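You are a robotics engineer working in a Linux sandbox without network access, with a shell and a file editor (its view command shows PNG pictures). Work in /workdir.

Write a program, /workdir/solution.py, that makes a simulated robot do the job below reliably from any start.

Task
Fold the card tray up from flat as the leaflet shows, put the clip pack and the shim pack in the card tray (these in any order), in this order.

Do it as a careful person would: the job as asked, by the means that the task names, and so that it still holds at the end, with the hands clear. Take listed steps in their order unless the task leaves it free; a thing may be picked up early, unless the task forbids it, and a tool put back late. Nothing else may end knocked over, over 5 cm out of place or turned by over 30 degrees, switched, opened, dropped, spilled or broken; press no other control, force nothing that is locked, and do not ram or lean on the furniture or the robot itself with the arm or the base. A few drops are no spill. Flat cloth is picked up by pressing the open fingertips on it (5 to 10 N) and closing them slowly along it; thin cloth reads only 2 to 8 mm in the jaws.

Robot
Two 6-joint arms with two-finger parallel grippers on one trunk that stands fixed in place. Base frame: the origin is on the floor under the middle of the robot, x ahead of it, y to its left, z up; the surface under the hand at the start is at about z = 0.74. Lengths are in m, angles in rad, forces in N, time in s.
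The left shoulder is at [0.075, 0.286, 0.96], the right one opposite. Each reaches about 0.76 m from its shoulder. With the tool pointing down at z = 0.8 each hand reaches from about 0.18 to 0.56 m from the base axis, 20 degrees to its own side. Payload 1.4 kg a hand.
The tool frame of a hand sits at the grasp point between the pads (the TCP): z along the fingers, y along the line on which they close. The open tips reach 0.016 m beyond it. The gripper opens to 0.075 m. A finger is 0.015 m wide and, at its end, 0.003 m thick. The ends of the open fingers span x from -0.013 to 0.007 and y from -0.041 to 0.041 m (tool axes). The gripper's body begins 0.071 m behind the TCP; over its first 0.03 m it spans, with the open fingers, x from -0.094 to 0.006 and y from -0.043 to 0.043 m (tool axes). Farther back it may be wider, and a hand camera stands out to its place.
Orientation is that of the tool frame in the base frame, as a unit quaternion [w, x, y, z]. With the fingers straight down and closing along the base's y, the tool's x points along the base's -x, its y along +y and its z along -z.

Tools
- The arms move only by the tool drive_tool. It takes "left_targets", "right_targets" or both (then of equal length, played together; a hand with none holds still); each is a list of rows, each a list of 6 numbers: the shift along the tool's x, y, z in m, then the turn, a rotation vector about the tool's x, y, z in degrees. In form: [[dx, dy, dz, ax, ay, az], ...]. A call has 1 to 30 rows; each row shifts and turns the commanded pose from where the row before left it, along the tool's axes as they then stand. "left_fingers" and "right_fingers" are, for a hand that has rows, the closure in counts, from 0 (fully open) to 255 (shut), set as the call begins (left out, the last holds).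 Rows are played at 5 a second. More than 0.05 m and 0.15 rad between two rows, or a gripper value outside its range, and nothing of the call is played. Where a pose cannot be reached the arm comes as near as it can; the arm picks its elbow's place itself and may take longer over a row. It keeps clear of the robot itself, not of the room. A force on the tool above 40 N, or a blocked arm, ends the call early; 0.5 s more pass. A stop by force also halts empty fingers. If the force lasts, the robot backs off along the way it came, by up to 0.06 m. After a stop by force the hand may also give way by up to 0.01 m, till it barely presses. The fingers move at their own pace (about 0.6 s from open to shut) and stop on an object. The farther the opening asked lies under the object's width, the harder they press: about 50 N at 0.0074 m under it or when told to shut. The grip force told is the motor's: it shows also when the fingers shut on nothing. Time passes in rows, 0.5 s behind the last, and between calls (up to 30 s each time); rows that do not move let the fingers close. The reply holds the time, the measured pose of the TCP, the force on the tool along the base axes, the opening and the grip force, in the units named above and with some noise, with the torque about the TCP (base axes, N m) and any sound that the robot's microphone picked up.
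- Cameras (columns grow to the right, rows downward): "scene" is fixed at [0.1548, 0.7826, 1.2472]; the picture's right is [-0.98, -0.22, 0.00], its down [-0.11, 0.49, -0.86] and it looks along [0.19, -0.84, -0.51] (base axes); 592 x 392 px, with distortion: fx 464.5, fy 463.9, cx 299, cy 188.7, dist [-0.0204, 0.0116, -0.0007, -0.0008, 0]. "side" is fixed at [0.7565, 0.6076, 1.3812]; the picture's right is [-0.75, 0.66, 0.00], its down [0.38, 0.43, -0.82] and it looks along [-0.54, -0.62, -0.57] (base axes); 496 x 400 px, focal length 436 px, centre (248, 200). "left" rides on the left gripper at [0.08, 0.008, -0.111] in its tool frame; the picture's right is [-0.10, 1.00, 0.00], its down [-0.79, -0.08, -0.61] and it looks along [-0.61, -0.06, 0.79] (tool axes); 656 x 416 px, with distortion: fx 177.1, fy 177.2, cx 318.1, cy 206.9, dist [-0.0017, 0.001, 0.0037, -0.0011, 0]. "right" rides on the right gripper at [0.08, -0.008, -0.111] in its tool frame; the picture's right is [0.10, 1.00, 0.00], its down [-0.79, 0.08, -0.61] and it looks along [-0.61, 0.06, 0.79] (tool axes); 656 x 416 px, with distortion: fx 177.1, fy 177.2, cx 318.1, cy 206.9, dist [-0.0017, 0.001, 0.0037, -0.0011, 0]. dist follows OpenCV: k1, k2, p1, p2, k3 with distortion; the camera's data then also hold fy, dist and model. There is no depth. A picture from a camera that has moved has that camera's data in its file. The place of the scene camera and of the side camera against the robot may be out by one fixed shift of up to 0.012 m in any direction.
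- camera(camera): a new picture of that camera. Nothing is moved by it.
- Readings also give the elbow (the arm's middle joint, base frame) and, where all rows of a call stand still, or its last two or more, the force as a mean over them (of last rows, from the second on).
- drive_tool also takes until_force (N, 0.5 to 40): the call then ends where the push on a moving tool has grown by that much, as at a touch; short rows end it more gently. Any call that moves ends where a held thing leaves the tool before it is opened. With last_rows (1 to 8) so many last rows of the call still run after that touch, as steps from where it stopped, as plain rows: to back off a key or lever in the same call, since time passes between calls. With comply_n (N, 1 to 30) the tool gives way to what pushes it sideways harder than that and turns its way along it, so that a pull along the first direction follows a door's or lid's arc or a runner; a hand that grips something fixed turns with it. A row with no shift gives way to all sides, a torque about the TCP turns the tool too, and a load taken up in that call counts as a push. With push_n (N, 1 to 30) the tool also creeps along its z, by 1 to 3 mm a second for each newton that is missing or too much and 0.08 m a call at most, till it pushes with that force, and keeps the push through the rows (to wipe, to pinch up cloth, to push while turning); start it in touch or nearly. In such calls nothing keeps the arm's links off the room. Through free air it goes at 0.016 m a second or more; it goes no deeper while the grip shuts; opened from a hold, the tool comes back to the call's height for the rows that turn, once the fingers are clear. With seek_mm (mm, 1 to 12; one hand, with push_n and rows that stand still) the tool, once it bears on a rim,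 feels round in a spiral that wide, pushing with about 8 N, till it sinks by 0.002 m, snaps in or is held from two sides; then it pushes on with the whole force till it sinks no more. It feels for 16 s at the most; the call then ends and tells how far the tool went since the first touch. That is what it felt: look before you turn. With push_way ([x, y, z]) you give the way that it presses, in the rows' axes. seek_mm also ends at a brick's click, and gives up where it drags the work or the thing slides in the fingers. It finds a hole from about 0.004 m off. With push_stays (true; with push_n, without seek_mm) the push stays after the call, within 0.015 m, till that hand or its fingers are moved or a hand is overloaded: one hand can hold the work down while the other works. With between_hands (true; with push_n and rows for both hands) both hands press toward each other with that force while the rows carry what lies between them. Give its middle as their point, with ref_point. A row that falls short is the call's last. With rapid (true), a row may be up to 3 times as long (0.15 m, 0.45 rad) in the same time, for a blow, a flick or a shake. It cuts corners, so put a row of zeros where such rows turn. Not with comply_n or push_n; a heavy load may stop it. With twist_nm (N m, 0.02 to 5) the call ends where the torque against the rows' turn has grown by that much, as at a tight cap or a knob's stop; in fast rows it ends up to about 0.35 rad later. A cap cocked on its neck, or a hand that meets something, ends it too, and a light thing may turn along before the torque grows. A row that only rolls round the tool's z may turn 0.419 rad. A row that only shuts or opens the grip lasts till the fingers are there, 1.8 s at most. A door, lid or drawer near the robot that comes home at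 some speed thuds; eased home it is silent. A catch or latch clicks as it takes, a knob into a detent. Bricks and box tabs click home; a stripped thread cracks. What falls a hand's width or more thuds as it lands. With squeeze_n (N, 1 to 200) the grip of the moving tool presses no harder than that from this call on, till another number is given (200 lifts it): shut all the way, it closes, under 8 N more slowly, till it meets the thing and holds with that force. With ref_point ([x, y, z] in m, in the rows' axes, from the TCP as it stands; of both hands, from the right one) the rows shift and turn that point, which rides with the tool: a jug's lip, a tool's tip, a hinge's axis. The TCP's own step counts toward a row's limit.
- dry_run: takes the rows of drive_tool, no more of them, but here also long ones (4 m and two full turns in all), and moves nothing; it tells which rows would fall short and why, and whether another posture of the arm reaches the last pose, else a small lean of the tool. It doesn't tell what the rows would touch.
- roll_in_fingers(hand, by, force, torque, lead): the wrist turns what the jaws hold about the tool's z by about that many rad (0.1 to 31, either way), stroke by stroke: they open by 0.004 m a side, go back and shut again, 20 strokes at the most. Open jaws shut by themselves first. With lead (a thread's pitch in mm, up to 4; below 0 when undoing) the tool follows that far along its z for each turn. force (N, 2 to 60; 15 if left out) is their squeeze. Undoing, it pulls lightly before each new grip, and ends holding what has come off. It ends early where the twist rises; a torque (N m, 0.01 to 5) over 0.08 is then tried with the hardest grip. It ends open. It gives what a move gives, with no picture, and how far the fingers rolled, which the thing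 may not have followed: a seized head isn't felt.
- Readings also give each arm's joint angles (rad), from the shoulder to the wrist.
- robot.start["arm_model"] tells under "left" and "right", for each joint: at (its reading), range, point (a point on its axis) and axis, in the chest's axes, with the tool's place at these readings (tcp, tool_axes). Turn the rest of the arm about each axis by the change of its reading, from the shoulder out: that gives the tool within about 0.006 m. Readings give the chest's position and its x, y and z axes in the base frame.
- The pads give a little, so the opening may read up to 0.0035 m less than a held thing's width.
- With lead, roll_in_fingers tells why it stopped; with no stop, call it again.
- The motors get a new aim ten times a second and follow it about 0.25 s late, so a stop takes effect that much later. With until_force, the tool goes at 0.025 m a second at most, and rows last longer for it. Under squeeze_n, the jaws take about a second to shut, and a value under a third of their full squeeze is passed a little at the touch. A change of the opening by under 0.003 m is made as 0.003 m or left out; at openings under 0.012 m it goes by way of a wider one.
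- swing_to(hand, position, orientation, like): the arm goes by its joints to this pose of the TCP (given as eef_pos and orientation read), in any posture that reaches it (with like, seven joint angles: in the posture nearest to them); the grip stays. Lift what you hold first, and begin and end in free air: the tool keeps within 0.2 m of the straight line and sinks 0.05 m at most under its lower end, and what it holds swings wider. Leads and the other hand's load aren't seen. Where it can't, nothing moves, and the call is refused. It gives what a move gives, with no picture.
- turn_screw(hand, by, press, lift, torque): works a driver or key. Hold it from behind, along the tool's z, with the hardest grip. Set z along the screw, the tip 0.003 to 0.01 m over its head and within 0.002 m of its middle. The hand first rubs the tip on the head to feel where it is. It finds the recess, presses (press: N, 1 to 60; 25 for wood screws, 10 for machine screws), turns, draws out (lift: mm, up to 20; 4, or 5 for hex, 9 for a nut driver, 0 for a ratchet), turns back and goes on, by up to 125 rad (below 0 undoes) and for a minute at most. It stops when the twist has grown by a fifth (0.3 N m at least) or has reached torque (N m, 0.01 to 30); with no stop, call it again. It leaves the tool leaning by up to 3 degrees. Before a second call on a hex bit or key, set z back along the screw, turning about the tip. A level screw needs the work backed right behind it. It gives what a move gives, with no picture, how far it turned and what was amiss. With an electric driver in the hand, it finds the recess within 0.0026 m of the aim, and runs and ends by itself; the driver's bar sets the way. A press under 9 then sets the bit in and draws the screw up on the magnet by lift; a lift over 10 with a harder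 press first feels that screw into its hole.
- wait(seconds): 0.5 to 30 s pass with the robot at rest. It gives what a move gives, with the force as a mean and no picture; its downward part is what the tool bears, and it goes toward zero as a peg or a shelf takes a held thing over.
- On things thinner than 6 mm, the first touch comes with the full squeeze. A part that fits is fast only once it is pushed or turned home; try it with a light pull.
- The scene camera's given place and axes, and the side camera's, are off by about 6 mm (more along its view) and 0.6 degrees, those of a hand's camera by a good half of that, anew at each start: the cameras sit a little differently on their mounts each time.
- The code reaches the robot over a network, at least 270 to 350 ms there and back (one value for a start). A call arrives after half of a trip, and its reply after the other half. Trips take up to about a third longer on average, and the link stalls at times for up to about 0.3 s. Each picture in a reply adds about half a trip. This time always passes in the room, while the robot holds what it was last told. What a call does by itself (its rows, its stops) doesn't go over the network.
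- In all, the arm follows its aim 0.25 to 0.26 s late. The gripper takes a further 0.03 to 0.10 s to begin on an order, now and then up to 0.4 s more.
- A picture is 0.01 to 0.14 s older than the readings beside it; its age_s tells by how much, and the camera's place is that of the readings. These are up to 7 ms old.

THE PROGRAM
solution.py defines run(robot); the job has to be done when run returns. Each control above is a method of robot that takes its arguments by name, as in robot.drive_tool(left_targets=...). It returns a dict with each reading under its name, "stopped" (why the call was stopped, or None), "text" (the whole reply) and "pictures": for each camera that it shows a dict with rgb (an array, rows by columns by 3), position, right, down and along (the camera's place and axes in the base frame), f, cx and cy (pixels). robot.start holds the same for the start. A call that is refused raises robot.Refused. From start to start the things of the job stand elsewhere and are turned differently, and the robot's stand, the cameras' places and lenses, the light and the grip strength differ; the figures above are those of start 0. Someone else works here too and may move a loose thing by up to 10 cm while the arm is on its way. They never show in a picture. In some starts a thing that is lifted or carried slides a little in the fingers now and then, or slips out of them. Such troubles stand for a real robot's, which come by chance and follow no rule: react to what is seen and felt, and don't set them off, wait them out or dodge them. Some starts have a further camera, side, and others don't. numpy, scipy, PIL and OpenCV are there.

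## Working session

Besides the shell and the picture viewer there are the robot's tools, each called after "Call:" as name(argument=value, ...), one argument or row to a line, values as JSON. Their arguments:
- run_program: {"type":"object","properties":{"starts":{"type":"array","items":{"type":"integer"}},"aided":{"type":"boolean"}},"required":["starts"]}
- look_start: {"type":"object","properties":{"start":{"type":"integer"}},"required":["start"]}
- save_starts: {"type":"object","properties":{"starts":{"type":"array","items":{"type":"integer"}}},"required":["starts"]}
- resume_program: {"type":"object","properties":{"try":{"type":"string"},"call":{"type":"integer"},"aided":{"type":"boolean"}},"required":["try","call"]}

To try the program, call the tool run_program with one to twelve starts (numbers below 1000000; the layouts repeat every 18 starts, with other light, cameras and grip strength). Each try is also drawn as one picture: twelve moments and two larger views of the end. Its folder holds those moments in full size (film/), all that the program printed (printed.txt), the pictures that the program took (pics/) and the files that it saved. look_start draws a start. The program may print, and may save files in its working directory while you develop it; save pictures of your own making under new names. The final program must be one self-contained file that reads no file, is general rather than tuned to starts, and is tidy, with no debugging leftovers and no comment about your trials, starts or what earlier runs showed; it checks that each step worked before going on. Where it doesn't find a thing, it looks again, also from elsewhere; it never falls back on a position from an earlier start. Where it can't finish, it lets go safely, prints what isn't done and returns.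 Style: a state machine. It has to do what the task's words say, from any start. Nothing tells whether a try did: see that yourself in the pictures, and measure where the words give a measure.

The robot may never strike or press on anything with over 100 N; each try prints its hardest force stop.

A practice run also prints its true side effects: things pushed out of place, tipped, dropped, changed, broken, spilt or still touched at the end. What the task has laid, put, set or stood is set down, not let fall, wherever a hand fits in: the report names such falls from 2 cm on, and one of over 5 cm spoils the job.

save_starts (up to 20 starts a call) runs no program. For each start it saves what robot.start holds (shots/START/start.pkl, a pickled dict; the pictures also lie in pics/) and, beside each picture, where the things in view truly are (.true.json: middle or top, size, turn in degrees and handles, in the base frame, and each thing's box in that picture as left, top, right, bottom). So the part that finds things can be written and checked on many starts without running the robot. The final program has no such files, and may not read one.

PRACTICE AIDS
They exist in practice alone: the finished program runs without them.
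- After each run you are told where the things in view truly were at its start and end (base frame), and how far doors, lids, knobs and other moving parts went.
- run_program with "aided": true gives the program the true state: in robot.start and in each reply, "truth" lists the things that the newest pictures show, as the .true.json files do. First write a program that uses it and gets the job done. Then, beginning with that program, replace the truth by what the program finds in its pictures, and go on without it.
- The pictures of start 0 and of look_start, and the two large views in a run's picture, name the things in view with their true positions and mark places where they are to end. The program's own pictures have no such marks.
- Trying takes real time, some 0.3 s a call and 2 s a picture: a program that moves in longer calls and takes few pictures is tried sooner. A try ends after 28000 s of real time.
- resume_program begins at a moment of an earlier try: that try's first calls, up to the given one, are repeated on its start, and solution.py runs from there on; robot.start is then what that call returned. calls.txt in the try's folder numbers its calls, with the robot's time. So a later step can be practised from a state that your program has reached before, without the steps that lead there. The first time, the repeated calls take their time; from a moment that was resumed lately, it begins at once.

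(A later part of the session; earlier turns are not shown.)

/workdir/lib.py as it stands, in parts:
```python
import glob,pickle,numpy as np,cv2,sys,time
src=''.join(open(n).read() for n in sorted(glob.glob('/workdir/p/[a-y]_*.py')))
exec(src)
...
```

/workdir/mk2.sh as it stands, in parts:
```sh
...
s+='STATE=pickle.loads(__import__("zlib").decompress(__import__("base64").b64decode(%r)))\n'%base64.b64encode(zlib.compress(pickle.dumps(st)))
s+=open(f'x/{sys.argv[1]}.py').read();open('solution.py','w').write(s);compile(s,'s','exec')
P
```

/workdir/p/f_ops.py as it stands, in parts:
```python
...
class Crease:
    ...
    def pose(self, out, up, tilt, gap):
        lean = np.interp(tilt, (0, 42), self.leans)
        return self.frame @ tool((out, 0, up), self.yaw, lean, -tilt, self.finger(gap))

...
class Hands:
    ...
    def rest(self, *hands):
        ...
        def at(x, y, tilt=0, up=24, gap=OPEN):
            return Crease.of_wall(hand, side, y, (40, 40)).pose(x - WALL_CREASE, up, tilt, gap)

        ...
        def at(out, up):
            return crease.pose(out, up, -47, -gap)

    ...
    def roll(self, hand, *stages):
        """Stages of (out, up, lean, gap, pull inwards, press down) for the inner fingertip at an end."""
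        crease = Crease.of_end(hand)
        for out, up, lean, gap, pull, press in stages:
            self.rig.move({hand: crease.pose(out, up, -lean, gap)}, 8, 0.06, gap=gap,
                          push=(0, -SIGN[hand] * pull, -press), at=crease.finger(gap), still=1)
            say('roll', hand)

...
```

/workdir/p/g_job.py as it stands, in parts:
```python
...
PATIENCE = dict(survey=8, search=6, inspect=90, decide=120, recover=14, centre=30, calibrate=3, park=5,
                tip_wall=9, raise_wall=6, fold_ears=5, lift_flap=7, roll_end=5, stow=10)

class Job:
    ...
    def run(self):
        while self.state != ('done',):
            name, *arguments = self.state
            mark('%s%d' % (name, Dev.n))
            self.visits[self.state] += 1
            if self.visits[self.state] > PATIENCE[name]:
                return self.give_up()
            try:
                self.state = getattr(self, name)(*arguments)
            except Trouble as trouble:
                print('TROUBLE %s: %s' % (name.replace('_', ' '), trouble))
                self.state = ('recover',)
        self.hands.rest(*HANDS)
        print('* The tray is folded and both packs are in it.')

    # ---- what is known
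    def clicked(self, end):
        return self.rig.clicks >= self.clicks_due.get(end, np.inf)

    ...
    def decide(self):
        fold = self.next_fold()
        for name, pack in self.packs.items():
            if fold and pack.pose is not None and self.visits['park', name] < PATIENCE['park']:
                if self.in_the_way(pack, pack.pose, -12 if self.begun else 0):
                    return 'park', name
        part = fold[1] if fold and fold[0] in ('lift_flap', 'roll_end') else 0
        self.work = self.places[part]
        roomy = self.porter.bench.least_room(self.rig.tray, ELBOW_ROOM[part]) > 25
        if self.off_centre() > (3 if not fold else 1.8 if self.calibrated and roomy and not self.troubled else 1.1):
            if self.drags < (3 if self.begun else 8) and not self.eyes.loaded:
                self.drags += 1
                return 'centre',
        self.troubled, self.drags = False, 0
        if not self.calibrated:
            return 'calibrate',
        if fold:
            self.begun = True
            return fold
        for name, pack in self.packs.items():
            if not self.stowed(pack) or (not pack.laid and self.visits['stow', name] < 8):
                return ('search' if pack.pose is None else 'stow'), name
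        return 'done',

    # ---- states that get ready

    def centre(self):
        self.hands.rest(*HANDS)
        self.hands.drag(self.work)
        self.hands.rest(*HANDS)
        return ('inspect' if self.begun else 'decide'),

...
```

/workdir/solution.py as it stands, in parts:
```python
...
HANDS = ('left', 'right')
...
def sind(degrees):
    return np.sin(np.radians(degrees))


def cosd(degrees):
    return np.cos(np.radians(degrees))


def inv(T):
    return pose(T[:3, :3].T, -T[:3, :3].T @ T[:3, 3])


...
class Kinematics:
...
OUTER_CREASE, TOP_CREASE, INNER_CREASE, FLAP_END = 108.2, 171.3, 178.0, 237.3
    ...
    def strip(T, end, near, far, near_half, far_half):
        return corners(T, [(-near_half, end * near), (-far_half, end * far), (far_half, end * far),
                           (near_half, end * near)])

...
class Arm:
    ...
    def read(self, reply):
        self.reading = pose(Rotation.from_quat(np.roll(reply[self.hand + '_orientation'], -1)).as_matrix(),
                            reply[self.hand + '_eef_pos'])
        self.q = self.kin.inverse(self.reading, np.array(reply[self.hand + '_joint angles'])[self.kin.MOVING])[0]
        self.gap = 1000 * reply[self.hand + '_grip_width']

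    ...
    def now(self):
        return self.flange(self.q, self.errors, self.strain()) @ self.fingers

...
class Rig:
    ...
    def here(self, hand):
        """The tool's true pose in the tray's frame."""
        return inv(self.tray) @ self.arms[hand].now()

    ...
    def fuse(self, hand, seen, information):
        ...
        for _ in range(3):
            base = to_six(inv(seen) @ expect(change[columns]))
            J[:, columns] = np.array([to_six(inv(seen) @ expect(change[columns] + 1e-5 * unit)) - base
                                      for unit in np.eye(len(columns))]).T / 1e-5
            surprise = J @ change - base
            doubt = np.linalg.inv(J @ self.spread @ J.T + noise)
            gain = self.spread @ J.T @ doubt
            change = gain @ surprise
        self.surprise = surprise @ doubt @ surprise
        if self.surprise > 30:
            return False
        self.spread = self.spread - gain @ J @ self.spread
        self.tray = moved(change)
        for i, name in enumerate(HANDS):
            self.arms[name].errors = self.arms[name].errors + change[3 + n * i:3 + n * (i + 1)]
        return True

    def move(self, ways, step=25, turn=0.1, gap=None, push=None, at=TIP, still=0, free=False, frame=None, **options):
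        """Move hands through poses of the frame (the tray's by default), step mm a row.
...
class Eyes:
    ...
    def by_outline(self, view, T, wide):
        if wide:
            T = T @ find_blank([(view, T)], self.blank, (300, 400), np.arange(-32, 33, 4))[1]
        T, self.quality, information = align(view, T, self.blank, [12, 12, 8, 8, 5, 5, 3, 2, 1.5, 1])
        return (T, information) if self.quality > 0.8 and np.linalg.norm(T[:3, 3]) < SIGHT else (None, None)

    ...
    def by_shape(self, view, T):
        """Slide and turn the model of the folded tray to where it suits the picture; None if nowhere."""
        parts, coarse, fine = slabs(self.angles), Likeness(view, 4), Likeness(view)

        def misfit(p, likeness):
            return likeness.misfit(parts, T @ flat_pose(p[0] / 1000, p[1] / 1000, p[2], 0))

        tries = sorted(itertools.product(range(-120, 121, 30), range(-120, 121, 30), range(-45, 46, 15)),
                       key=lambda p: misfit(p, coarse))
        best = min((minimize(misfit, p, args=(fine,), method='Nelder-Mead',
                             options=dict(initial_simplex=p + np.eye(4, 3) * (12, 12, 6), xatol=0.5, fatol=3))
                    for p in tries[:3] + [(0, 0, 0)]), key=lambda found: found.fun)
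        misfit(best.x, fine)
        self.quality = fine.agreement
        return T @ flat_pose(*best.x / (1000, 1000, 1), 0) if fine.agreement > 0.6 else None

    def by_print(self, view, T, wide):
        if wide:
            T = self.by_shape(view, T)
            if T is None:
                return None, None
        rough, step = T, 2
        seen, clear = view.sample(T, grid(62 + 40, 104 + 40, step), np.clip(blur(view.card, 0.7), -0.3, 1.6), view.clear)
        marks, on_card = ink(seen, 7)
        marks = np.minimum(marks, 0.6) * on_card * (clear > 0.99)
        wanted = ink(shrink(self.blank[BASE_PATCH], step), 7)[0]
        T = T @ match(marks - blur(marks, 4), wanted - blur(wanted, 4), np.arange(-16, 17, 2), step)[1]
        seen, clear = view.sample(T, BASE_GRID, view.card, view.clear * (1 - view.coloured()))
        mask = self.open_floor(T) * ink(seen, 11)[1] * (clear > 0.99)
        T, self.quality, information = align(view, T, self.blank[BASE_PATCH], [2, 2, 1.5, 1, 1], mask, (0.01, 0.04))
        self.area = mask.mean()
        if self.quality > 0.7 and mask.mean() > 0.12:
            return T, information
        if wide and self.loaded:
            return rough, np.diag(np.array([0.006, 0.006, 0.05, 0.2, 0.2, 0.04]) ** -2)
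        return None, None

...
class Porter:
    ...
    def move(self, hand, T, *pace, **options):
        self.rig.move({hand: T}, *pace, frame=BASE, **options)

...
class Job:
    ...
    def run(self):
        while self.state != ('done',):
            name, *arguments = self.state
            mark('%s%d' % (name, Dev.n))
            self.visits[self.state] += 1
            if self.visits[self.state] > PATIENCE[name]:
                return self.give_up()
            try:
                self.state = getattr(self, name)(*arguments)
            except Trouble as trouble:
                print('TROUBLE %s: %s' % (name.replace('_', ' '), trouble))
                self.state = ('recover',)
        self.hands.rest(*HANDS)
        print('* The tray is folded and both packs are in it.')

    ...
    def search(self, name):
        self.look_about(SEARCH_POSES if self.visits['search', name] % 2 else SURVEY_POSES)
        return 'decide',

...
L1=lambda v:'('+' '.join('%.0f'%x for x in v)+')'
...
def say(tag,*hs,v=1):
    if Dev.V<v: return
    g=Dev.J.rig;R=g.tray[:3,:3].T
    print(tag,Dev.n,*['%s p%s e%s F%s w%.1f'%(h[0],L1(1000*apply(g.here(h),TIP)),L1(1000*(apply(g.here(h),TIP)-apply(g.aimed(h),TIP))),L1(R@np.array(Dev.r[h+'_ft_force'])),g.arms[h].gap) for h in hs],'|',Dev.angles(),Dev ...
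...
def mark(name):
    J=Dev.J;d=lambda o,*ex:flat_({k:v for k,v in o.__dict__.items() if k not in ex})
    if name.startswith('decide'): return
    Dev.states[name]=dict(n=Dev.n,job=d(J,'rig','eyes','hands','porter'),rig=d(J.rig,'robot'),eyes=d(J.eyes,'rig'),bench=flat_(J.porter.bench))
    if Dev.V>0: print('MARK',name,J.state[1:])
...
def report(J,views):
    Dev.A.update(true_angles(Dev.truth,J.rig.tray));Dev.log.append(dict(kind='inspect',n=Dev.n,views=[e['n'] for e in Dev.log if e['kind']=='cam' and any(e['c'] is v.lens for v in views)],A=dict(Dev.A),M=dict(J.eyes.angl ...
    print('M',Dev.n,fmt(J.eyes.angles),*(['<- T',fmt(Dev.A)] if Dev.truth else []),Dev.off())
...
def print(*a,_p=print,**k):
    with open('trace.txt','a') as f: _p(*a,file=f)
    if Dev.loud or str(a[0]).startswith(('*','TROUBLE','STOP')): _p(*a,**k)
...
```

```bash
cd /workdir; cat p/e_packs.py p/f_porter.py
```

```text
# ---------------------------------------------------------------- keeping track of the packs

COMPASS = np.array([(cosd(a), sind(a)) for a in range(0, 360, 12)]).T
UNIT_BOX = np.array(list(itertools.product((-0.5, 0.5), (-0.5, 0.5), (0, 1))))


class Pack:
    """A small carton. Its frame lies under its middle, with X along it; the jaws take it across."""

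    def __init__(self, name, size, warmth):
        self.name, self.warmth = name, warmth
        self.shapes = [np.array(size), np.array(size)[[0, 2, 1]]]
        self.size, self.pose = self.shapes[0], None
        self.fetched = self.laid = self.boxed_in = False

    def opening(self):
        """How wide the jaws stand as they come down over the pack."""
        return self.size[1] + 12 if self.boxed_in else OPEN

    def outline(self, at, margin=0):
        """Points round the pack, halfway up, if it lay at this pose."""
        corners = np.array([(1, 1, 1), (1, -1, 1), (-1, -1, 1), (-1, 1, 1)]) * (self.size / 2 + (margin, margin, 0))
        return apply(at, np.vstack(np.linspace(corners, np.roll(corners, 1, 0), 12)) / 1000)

    def blobs(self, view):
        """Outlines of the largest patches that have this pack's colour."""
        warm, greenish = blur(view.warm, 0.7), blur(view.greenish, 0.7)
        vivid = greenish > 0.25
        sure = vivid & (warm > self.warmth[0]) & (warm < self.warmth[1])
        sure = cv2.morphologyEx(sure.astype(np.uint8), cv2.MORPH_OPEN, np.ones((3, 3))) > 0
        light = np.exp(blur(view.light, 0.7))
        tint = greenish * light
        tinted = (tint > 0.45 * cv2.dilate(tint, disc(5))) & (tint > 0.085 * np.maximum(light, view.white))
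        count, labels = cv2.connectedComponents(cv2.dilate((tinted | sure).astype(np.uint8), disc(3)))
        votes = np.bincount(labels[sure], minlength=count)
        votes[votes < 0.6 * np.bincount(labels[vivid], minlength=count)] = 0
        found = [np.argwhere((labels == label) & tinted)[:, ::-1] for label in np.argsort(-votes)[:3] if votes[label] > 25]
        return [cv2.convexHull(np.ascontiguousarray(pixels, np.int32))[:, 0] for pixels in found if len(pixels) > 40]

    def fit(self, view, outline):
        """The box that best has this outline, as (misfit, pose, size); covered parts may stick out of it."""
        centre = view.on_plane(outline.mean(0), TABLE + 0.012)
        if centre is None or not (-0.1 < centre[0] < 0.9 and abs(centre[1]) < 0.85):
            return np.inf, None, None
        reach = outline @ COMPASS
        beyond = (outline[reach.argmax(0)] + 3 * COMPASS.T).astype(np.float32)[None]
        bare = cv2.remap(((view.clear > 0) & (view.card < 0.5)).astype(np.float32), beyond, None, cv2.INTER_NEAREST)[0]
        scale = 0.5 + 0.012 * np.sqrt(cv2.contourArea(outline))
        eye = inv(view.pose)

        def misfit(p, size):
            box = apply(eye @ flat_pose(p[0], p[1], p[2], p[3]), UNIT_BOX * size / 1000)
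            over = ((view.project(box) @ COMPASS).max(0) - reach.max(0) - 0.3) / scale
            return np.r_[np.where(over > 0, 0.1 + 0.9 * bare, 1) * over, np.full(4, (p[3] - TABLE) / 0.004)]

        fits = [(least_squares(misfit, [*centre[:2], yaw, TABLE], x_scale=[0.01, 0.01, 10, 0.01], args=(size,),
                               loss='soft_l1', max_nfev=20), size)
                for size in self.shapes for yaw in (0, 60, 120)]
        found, size = min(fits, key=lambda fit: fit[0].cost + fit[1][2] / 4)
        doubt = 15 * (1 - bare.mean()) + 20 * np.linalg.norm(centre - view.pose[:3, 3])
        return found.cost + doubt, flat_pose(*found.x), size

    def find(self, views):
        """Take the pack's pose from the picture that shows it best; False if none does."""
        fits = [self.fit(view, outline) for view in views for outline in self.blobs(view)]
        self.misfit, found, size = min(fits, key=lambda fit: fit[0], default=(np.inf, None, None))
        if self.misfit > 50:
            return False
        if self.pose is not None and abs(wrap(yaw_of(found) - yaw_of(self.pose), 360)) > 90:
            found = found @ pose(Rz(180))
        self.pose, self.size = found, size
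        return True


def the_packs():
    return [Pack('clip pack', (85, 52, 26), (-0.5, 0.35)), Pack('shim pack', (75, 55, 22), (0.55, 9))]


class Bench:
    """A map of the bench top: how far each place lies inside the sharp edges that most pictures show round it."""
    FRAME, HALF, STEP = flat_pose(0.35, 0, 0, TABLE), (400, 750), 5

    def __init__(self, views, tray):
        points = grid(*self.HALF, self.STEP)
        rough, known = 0, 0
        for view in views:
            card = (blur(view.card, 1) > 0.4) & (np.exp(view.light) > 0.4 * view.white)
            lying = cv2.dilate(np.maximum(view.coloured(), card), disc(17))
            clear = cv2.erode(np.maximum(view.clear, lying), disc(19))
            edges = (np.hypot(*np.gradient(blur(view.light, 1.3) - blur(view.light, 3.5))) > 0.009) * (lying == 0) * clear
            edges, clear = view.sample(inv(view.pose) @ self.FRAME, points, edges, clear)
            distance = np.linalg.norm(apply(self.FRAME, points) - view.pose[:3, 3], axis=-1)
            weight = (clear > 0.99) * np.clip((0.7 - distance) / 0.3, 0, 1)
            rough, known = rough + weight * cv2.dilate(edges, disc(5)), known + weight
        _, labels, stats, _ = cv2.connectedComponentsWithStats((rough > 0.45 * known - 0.1).astype(np.uint8))
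        free = ((labels == 0) | (stats[labels, cv2.CC_STAT_AREA] < 250)).astype(np.uint8)
        labels = cv2.connectedComponents(cv2.erode(free, disc(11)))[1]
        under = labels[self.cells(apply(tray, grid(120, 220, 20)))]
        top = cv2.dilate((labels == np.bincount(under[under > 0], minlength=2).argmax()).astype(np.uint8), disc(11))
        self.room = self.STEP * np.subtract(*(cv2.distanceTransform(part, cv2.DIST_L2, 3) for part in (top, 1 - top)))

    def cells(self, points):
        cells = np.clip(1000 * apply(inv(self.FRAME), points)[..., :2] + self.HALF, 0, 2 * np.array(self.HALF))
        return tuple(np.moveaxis(np.round(cells / self.STEP).astype(int), -1, 0)[::-1])

    def room_at(self, points):
        """The distance (mm) of points from the bench top's edge, below 0 for those beyond it."""
        return self.room[self.cells(points)]

    def least_room(self, T, points):
        return self.room_at(apply(T, np.array(points) / 1000)).min()

    def best_pose(self, wish, points, inertia=0):
        """A pose shifted and turned from the one wished only as far as it takes to give these points (mm) room."""
        def cost(T):
            change = abs(yaw_of(T) - yaw_of(wish)) + 100 * abs(T[1, 3] - wish[1, 3]) + inertia * (T is not wish)
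            return change + np.maximum(0, 45 - self.room_at(apply(T, np.array(points) / 1000))).sum()
        others = [flat_pose(wish[0, 3], y, yaw) for y in np.arange(-0.02, 0.065, 0.01) for yaw in (0, 7, -7)]
        return min([wish] + others, key=cost)

    def leads(self, start, end):
        """Whether a pack can slide from the place start to the place end."""
        way = np.linspace(start, end, 60)
        return self.room_at(end) > 45 and self.room_at(way).min() >= min(30, self.room_at(start) - 5)


# ---------------------------------------------------------------- moving the packs

GRIP_FORCE = 14
CARRY = 92
PADS = (0, 0, 0.008)


class Porter:
    """Plans and makes the moves of a pack. Its poses are in the robot's base frame."""

    def __init__(self, rig, eyes, packs):
        self.rig, self.eyes, self.packs = rig, eyes, packs
        self.bench = None
        self.carried = None

    def move(self, hand, T, *pace, **options):
        self.rig.move({hand: T}, *pace, frame=BASE, **options)

    def obstacles(self, pack):
        """The raised panels and the other pack, as boxes of (frame's inverse, low corner, high corner)."""
        boxes = [(inv(self.rig.tray), corners.min(0) - 0.004, corners.max(0) + 0.004)
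                 for corners in panels(self.eyes.angles).values() if corners[:, 2].max() > 0.008]
        for other in self.packs:
            if other is not pack and other.pose is not None:
                boxes.append((inv(other.pose), *(UNIT_BOX[[0, -1]] * (other.size + 4) / 1000)))
        return boxes

    def clear(self, pack, points):
        return not any(inside(apply(T, points), low, high).any() for T, low, high in self.obstacles(pack))

    def possible(self, hand, pack, T, gap):
        """Whether the hand can come down onto the pose T."""
        points = np.vstack([apply(raised(T, height), hand_points(gap)) for height in (0, 30)])
        return (points[:, 2].min() > TABLE - 0.012 and self.clear(pack, points)
                and self.rig.arms[hand].fits(raised(T, CARRY), T))

    def grips(self, pack, at):
        """Ways to take the pack if it lay at this pose, as (hand, the pack's pose, the tool's pose in it)."""
        for hand in sorted(HANDS, key=lambda hand: -SIGN[hand] * at[1, 3]):
            for lean, turn in itertools.product((20, 30, 40), (0, 180)):
                grip = tool((0, 0, pack.size[2] - 11), 0, 0, -lean, PADS)
                if self.possible(hand, pack, at @ pose(Rz(turn)) @ grip, pack.opening()):
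                    yield hand, at @ pose(Rz(turn)), grip

    def tray_spots(self, hand, pack):
        """Places on the tray's floor for the pack, those at the hand's own end first."""
        s = SIGN[hand]
        for x, y in itertools.product((-6, 4, -16), (42, -42, 47, -47, 36, -36, 25, -25, 10, -10)):
            yield self.rig.tray @ pose(p=(x / 1000, s * y / 1000, 0))

    def bench_spots(self, hand, pack, wanted):
        """Free places on the bench that pass the test `wanted`, those beside the hand first."""
        s, (x, _, z) = SIGN[hand], pack.pose[:3, 3]
        places = itertools.product(np.arange(min(x, 0.42), 0.64, 0.02), s * np.arange(0, 0.56, 0.02))
        for x, y in sorted(places, key=lambda p: np.hypot(p[0] - 0.42, p[1] - s * 0.4)):
            for turn in (0, 30, -30):
                spot = flat_pose(x, y, np.degrees(np.arctan2(y - s * 0.3, x - 0.06)) + turn, z)
                if wanted(spot) and self.bench.room_at(spot[:3, 3]) > 50:
                    yield spot

    def plan(self, pack, spots):
        """A grip, and one of spots(hand) where the pack can be set down with it; None if there is none."""
        for hand, at, grip in self.grips(pack, pack.pose):
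            for spot in itertools.islice(spots(hand), 40):
                if (self.clear(pack, pack.outline(spot, 7))
                        and self.possible(hand, pack, spot @ grip, pack.size[1] + 12)):
                    pack.pose = at
                    return hand, grip, spot
        return None

    def approach(self, hand, pack, grip, gap):
        """Come down towards a pose in the pack's frame, seeing again and again where the pack is."""
        for height in (CARRY, 45):
            before = pack.pose
            self.move(hand, raised(before @ grip, height), 35, 0.13, gap=gap, free=True)
            if not pack.find([self.rig.view(hand)]):
                pack.pose = None
                raise Trouble('the %s is not where it was' % pack.name)
            say('see %s m%.0f %s' % (pack.name, pack.misfit, pk(pack)), hand)
            moved = to_six(inv(before) @ pack.pose)
            if np.linalg.norm(moved[:2]) > (0.06 if height == CARRY else 0.02) or abs(moved[5]) > 0.4:
                return False
            if not self.rig.arms[hand].fits(pack.pose @ grip):
                return False
        self.move(hand, raised(pack.pose @ grip, 32), 15, free=True)
        return True

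    def check_hold(self, hand, pack):
        if abs(self.rig.arms[hand].gap - pack.size[1]) > 7:
            self.carried = None
            raise Trouble('the %s is not in the jaws' % pack.name)

    def take(self, hand, pack, grip):
        """Pick the pack up; False if it turns out to lie elsewhere."""
        if not self.approach(hand, pack, grip, pack.opening()):
            self.move(hand, raised(self.rig.arms[hand].goal, 50), 20)
            return False
        T = pack.pose @ grip
        self.move(hand, raised(T, 8), 8, free=True)
        self.move(hand, T, 4)
        self.move(hand, T, gap=0, squeeze_n=GRIP_FORCE, still=6)
        say('grip ' + pk(pack), hand)
        self.check_hold(hand, pack)
        self.carried = hand, pack, T
        self.move(hand, raised(T, 15), 5, still=3)
        self.check_hold(hand, pack)
        return True

    def carry(self, hand, pack, T):
        """Bring the pack over the tray's rim to above the tool's pose T."""
        up = self.rig.arms[hand].goal.copy()
        up[2, 3] = T[2, 3] + CARRY / 1000
        self.move(hand, up, 18)
        self.check_hold(hand, pack)
        self.move(hand, raised(T, CARRY), 22, 0.1, free=True)
        say('carried ' + pk(pack), hand)
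        self.check_hold(hand, pack)

    def set_down(self, hand, pack, T):
        """Lower the pack till it bears on something, and let go."""
        arm = self.rig.arms[hand]
        self.move(hand, raised(T, CARRY), free=True)
        self.move(hand, raised(T, 14), 12, still=2)
        say('low ' + pk(pack), hand)
        if arm.now()[2, 3] > T[2, 3] + 0.026:
            raise Trouble('something is in the way of the %s' % pack.name)
        for height in range(8, -30, -6):
            before = arm.reading[2, 3]
            self.move(hand, raised(T, height), 3, still=2)
            say('down ' + pk(pack), hand)
            if before - arm.reading[2, 3] < 0.003 and height < 8:
                break
        else:
            self.check_hold(hand, pack)
            raise Trouble('nothing bears the %s' % pack.name)
        self.move(hand, raised(T, height + 1), gap=pack.size[1] + 13, still=4)
        self.carried = None
        say('open ' + pk(pack), hand)
        self.move(hand, raised(T, 30), 6)
        self.move(hand, raised(T, CARRY), 20)

    def put_back(self):
        """Return a pack that is still in the jaws to where it was taken from."""
        if self.carried:
            hand, pack, T = self.carried
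            self.carried = None
            self.rig.arms[hand].relax()
            with contextlib.suppress(Trouble):
                self.carry(hand, pack, T)
                self.set_down(hand, pack, T)

    def plan_slide(self, pack, lengths):
        """A hand, its pose on top of the pack, and a shift that brings the pack to where it can be taken."""
        start, tray = pack.pose[:3, 3], self.rig.tray[:3, 3]
        ways = [length * np.array([cosd(a), sind(a), 0]) for length in lengths for a in range(0, 360, 20)]
        ways = [way for way in ways if (start + way)[0] >= min(start[0], tray[0])
                and self.bench.leads(start, start + way)
                and all(self.clear(pack, pack.outline(pose(p=share * way) @ pack.pose, 5)) for share in (0.5, 1))]
        ways.sort(key=lambda way: np.linalg.norm(way) + 0.5 * np.linalg.norm(start + way - tray))
        helpful = (way for way in ways
                   if all(any(self.grips(pack, pose(p=share * way) @ pack.pose)) for share in (0.7, 1)))
        hand = 'left' if start[1] > 0 else 'right'
        outwards = pose(Rz(np.degrees(np.arctan2(start[1] - SIGN[hand] * 0.3, start[0] - 0.06))), start)
        for way in itertools.chain(helpful, sorted(ways, key=lambda way: np.linalg.norm(start + way - tray))[:5]):
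            for lean, turn in itertools.product((20, 35, 0, 50, -15), (0, 40, -40, 80, -80)):
                T = outwards @ tool((0, 0, pack.size[2]), turn, 0, -lean)
                if all(self.possible(hand, pack, pose(p=share * way) @ T, 0) for share in (0, 0.5, 1)):
                    return hand, inv(pack.pose) @ T, way
        raise Trouble('the %s is out of reach' % pack.name)

    def slide(self, pack, lengths):
        """Draw a pack that no hand can take to a better place, with the closed fingers pressed on its top."""
        hand, touch, way = self.plan_slide(pack, lengths)
        say('slide %s' % L1(1000 * way), hand)
        if self.approach(hand, pack, touch, 0):
            T = pack.pose @ touch
            self.move(hand, raised(T, 10), 10, free=True)
            self.move(hand, raised(T, -2), 3, push=(0, 0, -5), still=1)
            T = pose(p=way) @ T
            self.move(hand, raised(T, -2), 8, push=2 * way / np.linalg.norm(way) - (0, 0, 5), still=2)
            self.move(hand, raised(T, 10), 3, push=(0, 0, 0))
            self.move(hand, raised(T, CARRY), 20, free=True)
            pack.pose = pose(p=way) @ pack.pose
            pack.find([self.rig.view(hand)])
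            say('slid ' + pk(pack), hand)
        else:
            self.move(hand, raised(self.rig.arms[hand].goal, 50), 20)
```

```bash
cd /workdir; cat p/f_ops.py
```

```text
# ---------------------------------------------------------------- what the hands do

BASE = pose()
HOVER = 86
# The share of a pressing fingertip's way that the card follows.
DRAG_SHARE = 0.8
REST = {hand: tool((310, s * 300, 900), -s * 20) for hand, s in SIGN.items()}


class Crease:
    """Poses of a hand whose jaws close across a crease, given by its inner fingertip.

    out runs outwards from the crease and up from the base (mm); tilt raises the outer finger.
    """

    def __init__(self, outwards, point, yaw, leans):
        self.frame = pose(Rz(outwards), np.array(point) / 1000)
        self.yaw, self.leans = yaw, leans

    @classmethod
    def of_wall(cls, hand, side, along, leans):
        s = SIGN[hand]
        return cls(90 - 90 * side, (side * WALL_CREASE, s * along, 0), -90 * s * side, -s * side * np.array(leans))

    @classmethod
    def of_end(cls, hand):
        s = SIGN[hand]
        return cls(90 * s, (-10, 0, 0), -90 * s, (0, 0))

    def finger(self, gap):
        return np.array((0.004, np.sign(self.yaw) * gap / 2000, TIP[2]))

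    def pose(self, out, up, tilt, gap):
        lean = np.interp(tilt, (0, 42), self.leans)
        return self.frame @ tool((out, 0, up), self.yaw, lean, -tilt, self.finger(gap))

    def where(self, T, gap):
        return 1000 * apply(inv(self.frame) @ T, self.finger(gap))[[0, 2]]


class Hands:
    """The single moves of the job. Each begins and ends with the hands above the tray."""

    def __init__(self, rig, eyes):
        self.rig, self.eyes = rig, eyes

    def gap(self, hand):
        return self.rig.arms[hand].gap

    def rest(self, *hands):
        ways = {hand: REST[hand] for hand in hands if not np.allclose(self.rig.arms[hand].goal, REST[hand])}
        if ways:
            self.rig.move(ways, 40, 0.13, frame=BASE, free=True)
        for hand in ways:
            if self.rig.arms[hand].astray():
                say('astray', hand)
                self.rig.swing(hand, REST[hand])

    def withdraw(self, hand):
        """Let go of the card, and go straight up and to rest from wherever the hand has got to."""
        rig, arm = self.rig, self.rig.arms[hand]
        arm.relax()
        height = 1000 * (TABLE - apply(arm.goal, TIP)[2]) + 100
        with contextlib.suppress(Trouble):
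            rig.move({hand: arm.goal}, frame=BASE, gap=max(arm.gap + 12, 40), still=3)
            rig.move({hand: raised(arm.goal, max(height, 10))}, 15, frame=BASE)
        rig.swing(hand, REST[hand])

    def hover(self, hand, T, gap):
        """Go to a pose above the tray, and see that the tray is still there."""
        rig = self.rig
        rig.move({hand: T}, 35, 0.13, gap=gap, free=True)
        before = rig.tray
        self.eyes.look(hand)
        moved = to_six(inv(before) @ rig.tray)
        if np.linalg.norm(moved[:3]) > 0.03 or abs(moved[5]) > 0.2:
            raise Trouble('the tray has moved')
        rig.move({hand: T}, free=True)

    def reach(self, hand, crease, out, up, tilt, width, press=None, finger=None, **options):
        """Put the inner fingertip of jaws that are `width` apart at a place by the crease."""
        self.rig.move({hand: crease.pose(out, up, tilt, width)}, push=None if press is None else (0, 0, -press),
                      at=crease.finger(width if finger is None else finger), **options)

    def hold(self, hand, x, y, ry=-10, brace=0):
        """Press the base onto the table with the closed fingers."""
        T = tool((x, SIGN[hand] * y, -1), 0, -SIGN[hand] * 15, ry)
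        self.hover(hand, raised(T, HOVER), 0)
        self.rig.move({hand: raised(T, 10)}, 20, free=True)
        self.rig.move({hand: T}, 3, push=(0, 0, -4))
        self.rig.move({hand: T}, push=(brace, 0, -18), still=1)
        self.rig.loosen(0.005)

    @contextlib.contextmanager
    def holding(self, hand, *place):
        """Hold the tray down with this hand while the other one works."""
        self.rest(OTHER[hand])
        self.hold(hand, *place)
        yield
        self.rest(OTHER[hand])
        self.lift(hand)

    def lift(self, hand, height=HOVER, gap=None):
        T = self.rig.aimed(hand)
        self.rig.move({hand: raised(T, 4)}, 1, push=(0, 0, 0))
        self.rig.move({hand: raised(T, height)}, 20, gap=gap)

    def drag(self, target):
        """Slide the tray towards the target with a closed finger of each hand pressed on it."""
        rig = self.rig
        way = to_six(inv(rig.tray) @ target) / DRAG_SHARE
        way = from_six(way / max(1, np.linalg.norm(way[:3]) / 0.15, abs(way[5]) / 0.45))
        touch = self.drag_points(way)
        before = rig.tray
        rig.move({hand: raised(T, HOVER) for hand, T in touch.items()}, 35, 0.13, gap=0, free=True)
        for hand in HANDS:
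            self.eyes.look(hand)
        if np.linalg.norm(rig.tray[:3, 3] - before[:3, 3]) > 0.025:
            return
        rig.move({hand: raised(T, 12) for hand, T in touch.items()}, 15, free=True)
        rig.move(touch, 3, push=(0, 0, -6), still=1)
        start = [apply(rig.arms[hand].now(), TIP) for hand in HANDS]
        shifts = {hand: apply(way @ T, TIP) - apply(T, TIP) for hand, T in touch.items()}
        pulls = {hand: 3 * shift / max(np.linalg.norm(shift), 0.006) - (0, 0, 6) for hand, shift in shifts.items()}
        touch = {hand: way @ T for hand, T in touch.items()}
        rig.move(touch, 10, 0.05, push=pulls, still=2)
        end = [apply(rig.arms[hand].now(), TIP) for hand in HANDS]
        rig.move(touch, push=(0, 0, -5), still=1)
        rig.move({hand: raised(T, 12) for hand, T in touch.items()}, 4, push=(0, 0, 0))
        rig.move({hand: raised(T, HOVER) for hand, T in touch.items()}, 20, free=True)
        start, end = (flat_pose(*(a + b)[:2] / 2, np.degrees(np.arctan2(*(a - b)[1::-1]))) for a, b in (start, end))
        rig.tray = rig.tray @ from_six(DRAG_SHARE * to_six(inv(rig.tray) @ end @ inv(start) @ rig.tray))
        rig.loosen()
        for hand in HANDS:
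            self.eyes.look(hand)

    def drag_points(self, way):
        """For each hand, a pose on the card that it can follow all the way."""
        rig = self.rig
        if self.eyes.flat():
            options = list(itertools.product((130, 70, 10), (-10, -25, 0, -38), (0, -50, 50, -100, 100), (0, 45, 80)))
        else:
            options = list(itertools.product((190, 60), (-10, -20, -30), (-15, -30), (0,)))
        good = {hand: [] for hand in HANDS}
        for y, ry, x, yaw in options:
            for hand, s in SIGN.items():
                if y > OUTER_CREASE and sum(self.eyes.angles[part, s] for part in FLAP) > 8:
                    continue
                T = tool((x, s * y, -1), -s * yaw, -s * 15, ry)
                if rig.arms[hand].fits(*[rig.tray @ A @ raised(T, z) for A in (BASE, way) for z in (0, HOVER)]):
                    good[hand].append(T)
                    for other in good[OTHER[hand]]:
                        if apart(T, other) > 0.04:
                            return {hand: T, OTHER[hand]: other}
        raise Trouble('the tray is out of reach')

    def calibrate(self, hand):
        """Look at the blank from poses like those of the work to come."""
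        s = SIGN[hand]
        for x, y, z, yaw, lean, ry in ((-10, 200, 55, 0, 45, 0), (-10, 190, 35, 0, 0, 0), (0, 140, 50, 90, 35, 0),
                                       (-90, 70, 35, 90, 10, 0), (80, 70, 40, 90, 20, -15),
                                       (-15, 50, 40, 0, 15, -15), (0, 50, 70, 10, 5, 0)):
            T = tool((x, s * y, z), -s * yaw, -s * lean, ry)
            if self.rig.arms[hand].fits(self.rig.tray @ T):
                self.rig.move({hand: T}, 35, 0.13, gap=OPEN, free=True)
                self.eyes.look(hand)
        self.rest(hand)

    def pinch_wall(self, hand, side, tilts):
        """Press beside the crease with one finger and tip the flat wall up by its edge with the other."""
        rig, crease = self.rig, Crease.of_wall(hand, side, 70, (10, 0) if side == FAR else (10, 30))
        self.hover(hand, crease.pose(-7, HOVER, 8, OPEN), OPEN)
        self.hover(hand, crease.pose(-7, 40, 0, OPEN), OPEN)
        rig.move({hand: crease.pose(-7, 9, -3, OPEN)}, 15, free=True)
        self.reach(hand, crease, -7, -1, -3, OPEN, 4, 0, step=3)
        self.reach(hand, crease, -7, -1, -3, OPEN, 24, 30, still=1)
        self.reach(hand, crease, -7, -1, -3, OPEN, gap=0, squeeze_n=18, still=1)
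        say('pinch', hand)
        out, tilt = min(0, 60 - self.gap(hand)), 0
        for step in tilts:
            if self.gap(hand) < 52:
                break
            out, tilt = min(0, 60 - self.gap(hand)), step
            self.reach(hand, crease, out, -1, tilt, self.gap(hand) + 2, np.interp(tilt, (15, 42), (24, 17)),
                       turn=0.04, gap=0, squeeze_n=18 + tilt / 100)
            say('lift%d' % tilt, hand)
        if self.gap(hand) < 52:
            return self.lift(hand, gap=OPEN)
        rig.wait(6)
        self.reach(hand, crease, out, 1, tilt, self.gap(hand) + 2, 0, gap=OPEN, still=2)
        rig.move({hand: [crease.pose(out - 6, up, max(8, 0.6 * tilt), OPEN) for up in (30, HOVER)]}, 15)

    def raise_wall(self, hand, side, start, top):
        """Push a slanting wall up by its edge and far down into the tray, so that it springs back to upright."""
        rig, crease, radius = self.rig, Crease.of_wall(hand, side, 62, (22, 22)), 46
        low = max(0, WALL_HEIGHT * sind(start) - 28)

        def stage(angle, clear=0):
            up = np.interp(angle, (start, 50, 90), (low + 1, max(low + 1, 24), 38)) if start < 50 else 36
            tilt, gap = np.interp(angle, (60, 90, 115, 150), (0, 14, 14, 0)), np.interp(angle, (50, 90), (OPEN, 40))
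            out = WALL_HEIGHT * cosd(angle) + 1.5 + (WALL_HEIGHT * sind(angle) - up) * sind(tilt)
            if angle > 100:
                out, up = radius * cosd(angle) + 1.5, radius * sind(angle) - 1.5 * cosd(angle) - 1.5
            return crease.pose(out + clear, up, tilt, -gap), gap

        def force(angle):
            size = min(10 * (angle - max(start, angle / 2)), 620) / (radius if angle > 100 else WALL_HEIGHT)
            return np.array([-side * max(3, 0.6 * size * sind(angle)), 0, size * cosd(angle)])

        beside, gap = stage(start, 18)
        self.hover(hand, raised(beside, HOVER - low), gap)
        rig.move({hand: raised(beside, 10)}, 20, free=True)
        rig.move({hand: beside}, 3, still=1)
        say('beside', hand)
        for angle in [start] + [a for a in (35, 50, 70, 90, 115, top) if a > start + 5]:
            T, gap = stage(angle)
            rig.move({hand: T}, 5, 0.06, gap=gap, push=force(angle), at=crease.finger(-gap), still=1)
            say('up%d' % angle, hand)
        rig.wait(3)
        rig.move({hand: stage(115)[0]}, 10, push=force(90))
        rig.move({hand: [crease.pose(out, up, 0, -gap) for out, up in ((8, 44), (24, 50), (26, HOVER))]}, 12,
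                 push=(0, 0, 0))

    def fold_ear(self, hand, side):
        """Sweep an ear round into the tray and pinch it back against its wall, so that it springs back to square."""
        rig, slant = self.rig, 14 if side == NEAR else 5

        def at(x, y, tilt=0, up=24, gap=OPEN):
            return Crease.of_wall(hand, side, y, (40, 40)).pose(x - WALL_CREASE, up, tilt, gap)

        rig.move({hand: at(112, 149, -slant, HOVER, 0)}, 35, 0.13, gap=0, free=True)
        rig.move({hand: at(112, 149, -slant, gap=0)}, 20, free=True)
        rig.move({hand: at(70, 150, -slant, gap=30)}, 12, gap=30)
        rig.move({hand: [at(42, 146, -slant), at(32, 137, -slant), at(29, 122, -slant / 2), at(29, 92), at(33, 70)]},
                 12, gap=OPEN, still=1)
        say('swept', hand)
        rig.move({hand: at(57, 70, gap=12)}, gap=12, squeeze_n=28, still=5)
        say('ear', hand)
        rig.move({hand: at(31, 70)}, gap=OPEN, still=2)
        rig.move({hand: [at(27, 88), at(24, 112), at(24, 130, 0, 50), at(25, 140, 0, HOVER)]}, 13, free=True)

    def pinch_flap(self, hand):
        """Tip the inner wall of a flat end flap up, enough for a finger to get under it."""
        rig, crease = self.rig, Crease.of_end(hand)
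        self.hover(hand, crease.pose(INNER_CREASE - 3, 72, 0, OPEN), OPEN)
        rig.move({hand: crease.pose(INNER_CREASE - 3, 10, -3, OPEN)}, 20, free=True)
        self.reach(hand, crease, INNER_CREASE - 3, -1, -3, OPEN, 3, 0, step=3)
        self.reach(hand, crease, INNER_CREASE - 26, -1, -3, OPEN, 3, 0, step=5, still=1)
        self.reach(hand, crease, INNER_CREASE - 18, -1, -3, OPEN, 24, 30, still=1)
        self.reach(hand, crease, INNER_CREASE - 18, -1, -3, OPEN, gap=0, squeeze_n=14, still=1)
        say('pinch', hand)
        out = FLAP_END - 2 - self.gap(hand)
        for tilt in (9, 17, 26):
            self.reach(hand, crease, out, -1, tilt, self.gap(hand) + 2, np.interp(tilt, (15, 42), (24, 17)),
                       turn=0.04, gap=0, squeeze_n=14 + tilt / 100)
        say('lift', hand)
        rig.wait(4)
        held = self.gap(hand) > 40
        self.reach(hand, crease, out + 3, 1, 26, self.gap(hand) + 2, 0, gap=OPEN, still=2)
        rig.move({hand: [crease.pose(out + 6, 30, 15, OPEN), crease.pose(out + 10, 70, 0, OPEN)]}, 15, free=True)
        return held

    def raise_flap(self, hand, radius):
        """Slide one finger under the edge of the end flap and swing it up, radius mm from the flap's root."""
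        rig, crease, gap = self.rig, Crease.of_end(hand), 50

        def at(out, up):
            return crease.pose(out, up, -47, -gap)

        rig.move({hand: at(259, 55)}, gap=gap, free=True)
        rig.move({hand: at(256, 9)}, 15, free=True)
        rig.move({hand: at(252, -1)}, 4, push=(0, 0, -2), at=crease.finger(-gap))
        rig.move({hand: at(OUTER_CREASE + radius - 4, -1)}, 8, at=crease.finger(-gap))
        say('p0', hand)
        rig.move({hand: [at(OUTER_CREASE + radius * cosd(a), radius * sind(a)) for a in (10, 25, 45, 70)]}, 10, push=(0, 0, 0))
        say('p1', hand)
        rig.move({hand: [at(190, 80), at(235, 80), at(250, 95)]}, 15, free=True)

    def roll(self, hand, *stages):
        """Stages of (out, up, lean, gap, pull inwards, press down) for the inner fingertip at an end."""
        crease = Crease.of_end(hand)
        for out, up, lean, gap, pull, press in stages:
            self.rig.move({hand: crease.pose(out, up, -lean, gap)}, 8, 0.06, gap=gap,
                          push=(0, -SIGN[hand] * pull, -press), at=crease.finger(gap), still=1)
            say('roll', hand)

    def grip_wall(self, hand, side, tilt):
        """Take a long wall between the jaws and stand it `tilt` past upright."""
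        def at(x, z, ry=0):
            return tool((side * x, SIGN[hand] * 62, z), -SIGN[hand] * 90, -SIGN[hand] * 25, side * ry)

        self.rig.loosen(0.01)
        self.hover(hand, at(76, 90), 62)
        self.rig.move({hand: at(74, 24)}, free=True)
        self.rig.move({hand: at(67.2 - 0.3 * tilt, 24, -tilt)}, gap=0, squeeze_n=60, still=3)
        say('grip', hand)

    def release_wall(self, hand):
        self.rig.move({hand: self.rig.aimed(hand)}, push=(0, 0, 0), gap=45, still=3)
        self.rig.move({hand: raised(self.rig.aimed(hand), 68)}, 20)

    def roll_end(self, hand, curled, held, clicks):
        """Roll the raised flap over the ears and press its tabs home, till so many clicks have been heard in all.

        The other hand, which holds the tray down at first, squares the long walls and keeps hold of one.
        """
        rig, other, crease = self.rig, OTHER[hand], Crease.of_end(hand)
        if curled:
            rig.move({hand: crease.pose(170, 110, -46, 60)}, gap=60, free=True)
            rig.move({hand: crease.pose(160, 76, -46, 60)}, 15, free=True)
            self.roll(hand, (110, 80, 46, 60, 0, 0), (82, 84, 46, 60, 3, 0), (68, 78, 36, 60, 4, 2), (58, 66, 20, 60, 2, 5))
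        else:
            rig.move({hand: crease.pose(250, 95, -46, 8)}, gap=8, free=True)
            rig.move({hand: [crease.pose(out, up, -46, 8) for out, up in ((254, 40), (242, 21), (218, 21))]}, 12, free=True)
            self.roll(hand, (207, 45, 46, 16, 0, 0), (180, 67, 46, 30, 0, 0), (146, 78, 46, 30, 1, 0),
                      (112, 86, 46, 30, 3, 0), (96, 85, 46, 30, 5, 2), (85, 79, 36, 36, 5, 6), (81, 73, 26, 40, 3, 8),
                      (60, 80, 25, 60, 3, 3))
        say('r1', hand)
        self.eyes.angles.update({('outer', SIGN[hand]): 92, ('top', SIGN[hand]): 45, ('inner', SIGN[hand]): 25})
        self.lift(other, 90)
        self.grip_wall(other, -held, 4)
        self.release_wall(other)
        self.grip_wall(other, held, -1)
        rig.move({other: rig.aimed(other)}, push=(0, 0, -10), still=2)
        mark('gripped' + hand)
        self.roll(hand, (54, 62, 10, 60, 3, 5), (56, 45, 0, 57, 3, 6), (63, 31, 0, 49, 2, 6), (75, 24, 0, 36, 1, 6))
        say('r2', hand)
        for press in (12, 17):
            self.reach(hand, crease, 104, 19, 0, 0, 7, gap=0, step=12, still=4)
            say('shut', hand)
            self.reach(hand, crease, 101, 19, 0, 9, 5, 0, gap=0, squeeze_n=6, still=4)
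            for up, force in ((16, press - 3), (12, press), (9, press + 2)):
                if rig.clicks < clicks:
                    self.reach(hand, crease, 101, up, 0, 9, force, 0, still=3)
                    say('slide', hand)
            if rig.clicks >= clicks:
                break
        self.reach(hand, crease, 101, 16, 0, 9, 0, still=2)
        self.reach(hand, crease, 90, 16, 0, 30, gap=30, still=4)
        self.reach(hand, crease, 82, HOVER, 0, 46, gap=46, step=15)
        self.release_wall(other)
```

```bash
cd /workdir; cat > build.py <<'E'
import glob,re,ast,sys
s=''.join(open(n).read() for n in sorted(glob.glob('p/[a-y]_*.py')))
s='\n'.join(l for l in s.split('\n') if not l.strip().startswith(('say(','mark(','report(')))
def sub(a,b,n=1):
    global s
    assert s.count(a)>=1,a
    s=s.replace(a,b)
sub("        self.area = mask.mean()\n","")
sub("        self.quality = fine.agreement\n","")
sub("self.quality","quality")
sub("        self.surprise = surprise @ doubt @ surprise\n        if self.surprise > 30:","        if surprise @ doubt @ surprise > 30:")
sub("self.misfit,","misfit,"); sub("self.misfit >","misfit >")
sub("'TROUBLE %s: %s'","'Trouble in the step \"%s\": %s'")
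sub("print('* ","print('")
s=re.sub(r'\n{4,}','\n\n\n',s).rstrip('\n')+'\n'
s=re.sub(r'\n\n?\n?(# -{20,})',r'\n\n\n\1',s)
compile(s,'s','exec')
t=ast.parse(s)
names=[n.name for n in ast.walk(t) if isinstance(n,(ast.FunctionDef,ast.ClassDef))]+[x.id for n in t.body if isinstance(n,ast.Assign) for tg in n.targets for x in ast.walk(tg) if isinstance(x,ast.Name)]
for n in set(names):
    if len(re.findall(r'\b%s\b'%n,s))<2 and n not in('__init__',): print('unused',n)
for i,l in enumerate(s.split('\n'),1):
    if len(l)>122: print('long',i,len(l))
    if re.search(r'\b(Dev|L1|pk|truth|pickle|open\()',l): print('dev',i,l)
open('solution.py','w').write(s);open('final.py','w').write(s);print(len(s.split('\n')),'lines')
E
python3 build.py; python3 -m pyflakes solution.py 2>&1 | head; python3 -c "import solution"; grep -n "print(" solution.py
```

```text
unused here
long 924 123
long 1278 127
long 1311 124
long 1314 124
1833 lines
python3.13: No module named pyflakes
798:                        self.learn_print(view)
809:    def learn_print(self, view):
834:    def by_print(self, view, T, wide):
1560:                print('Trouble in the step "%s": %s' % (name.replace('_', ' '), trouble))
1563:        print('The tray is folded and both packs are in it.')
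1828:        print('Not done: %s.' % '; '.join(open_points or ['the result could not be checked']))
```

```bash
cd /workdir; cat ed.py; python3 - <<'E'
from ed import *
sub('g_job.py',"""                self.state = ('recover',)
        self.hands.rest(*HANDS)
        print('* The tray is folded and both packs are in it.')
""","""                self.state = ('recover',)
""")
sub('g_job.py',"""                return ('search' if pack.pose is None else 'stow'), name
        return 'done',
""","""                return ('search' if pack.pose is None else 'stow'), name
        return 'finish',

    def finish(self):
        self.hands.rest(*HANDS)
        print('* The tray is folded and both packs are in it.')
        if not all(self.clicked(end) for end in (1, -1)):
            print('* Not sure: both ends stand upright, but not every tab was heard to click.')
        return 'done',
""")
sub('g_job.py',"lift_flap=7, roll_end=5, stow=10)","lift_flap=7, roll_end=5, stow=10, finish=3)")
sub('f_ops.py',"""        rig.move({hand: [at(OUTER_CREASE + radius * cosd(a), radius * sind(a)) for a in (10, 25, 45, 70)]}, 10, push=(0, 0, 0))""",
"""        rig.move({hand: [at(OUTER_CREASE + radius * cosd(a), radius * sind(a)) for a in (10, 25, 45, 70)]}, 10,
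                 push=(0, 0, 0))""")
sub('f_ops.py',"""            self.roll(hand, (110, 80, 46, 60, 0, 0), (82, 84, 46, 60, 3, 0), (68, 78, 36, 60, 4, 2), (58, 66, 20, 60, 2, 5))""",
"""            self.roll(hand, (110, 80, 46, 60, 0, 0), (82, 84, 46, 60, 3, 0), (68, 78, 36, 60, 4, 2),
                      (58, 66, 20, 60, 2, 5))""")
sub('f_ops.py',"""            rig.move({hand: [crease.pose(out, up, -46, 8) for out, up in ((254, 40), (242, 21), (218, 21))]}, 12, free=True)""",
"""            rig.move({hand: [crease.pose(out, up, -46, 8) for out, up in ((254, 40), (242, 21), (218, 21))]}, 12,
                     free=True)""")
sub('e_packs.py',"""        found = [np.argwhere((labels == label) & tinted)[:, ::-1] for label in np.argsort(-votes)[:3] if votes[label] > 25]""",
"""        largest = [label for label in np.argsort(-votes)[:3] if votes[label] > 25]
        found = [np.argwhere((labels == label) & tinted)[:, ::-1] for label in largest]""")
s=open('build.py').read()
s=s.replace('''sub("self.quality","quality")''','''sub("self.quality","quality")
sub("""    def here(self, hand):
        \\"\\"\\"The tool's true pose in the tray's frame.\\"\\"\\"
        return inv(self.tray) @ self.arms[hand].now()

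""","")''')
open('build.py','w').write(s)
E
python3 build.py; cp -r p p_bak086; grep -n "trial\|start [0-9]\|layout\|run " solution.py | head
```

```text
def sub(f,a,b,n=1):
    s=open('/workdir/p/'+f).read();assert s.count(a)>=1,(f,a);open('/workdir/p/'+f,'w').write(s.replace(a,b) if n==0 else s.replace(a,b,n))
def between(f,a,b,new):
    s=open('/workdir/p/'+f).read();i=s.index(a);j=s.index(b,i+len(a)) if b else len(s);open('/workdir/p/'+f,'w').write(s[:i]+new+s[j:])
1838 lines
870:            trials = [{**self.angles, **dict(zip(keys, option))} for option in options]
871:            self.angles.update(min([self.angles] + trials, key=misfit))
```

```bash
cd /workdir; sed -i 's/trials/candidates/g' p/e_eyes.py; python3 build.py
```

```text
1838 lines
```

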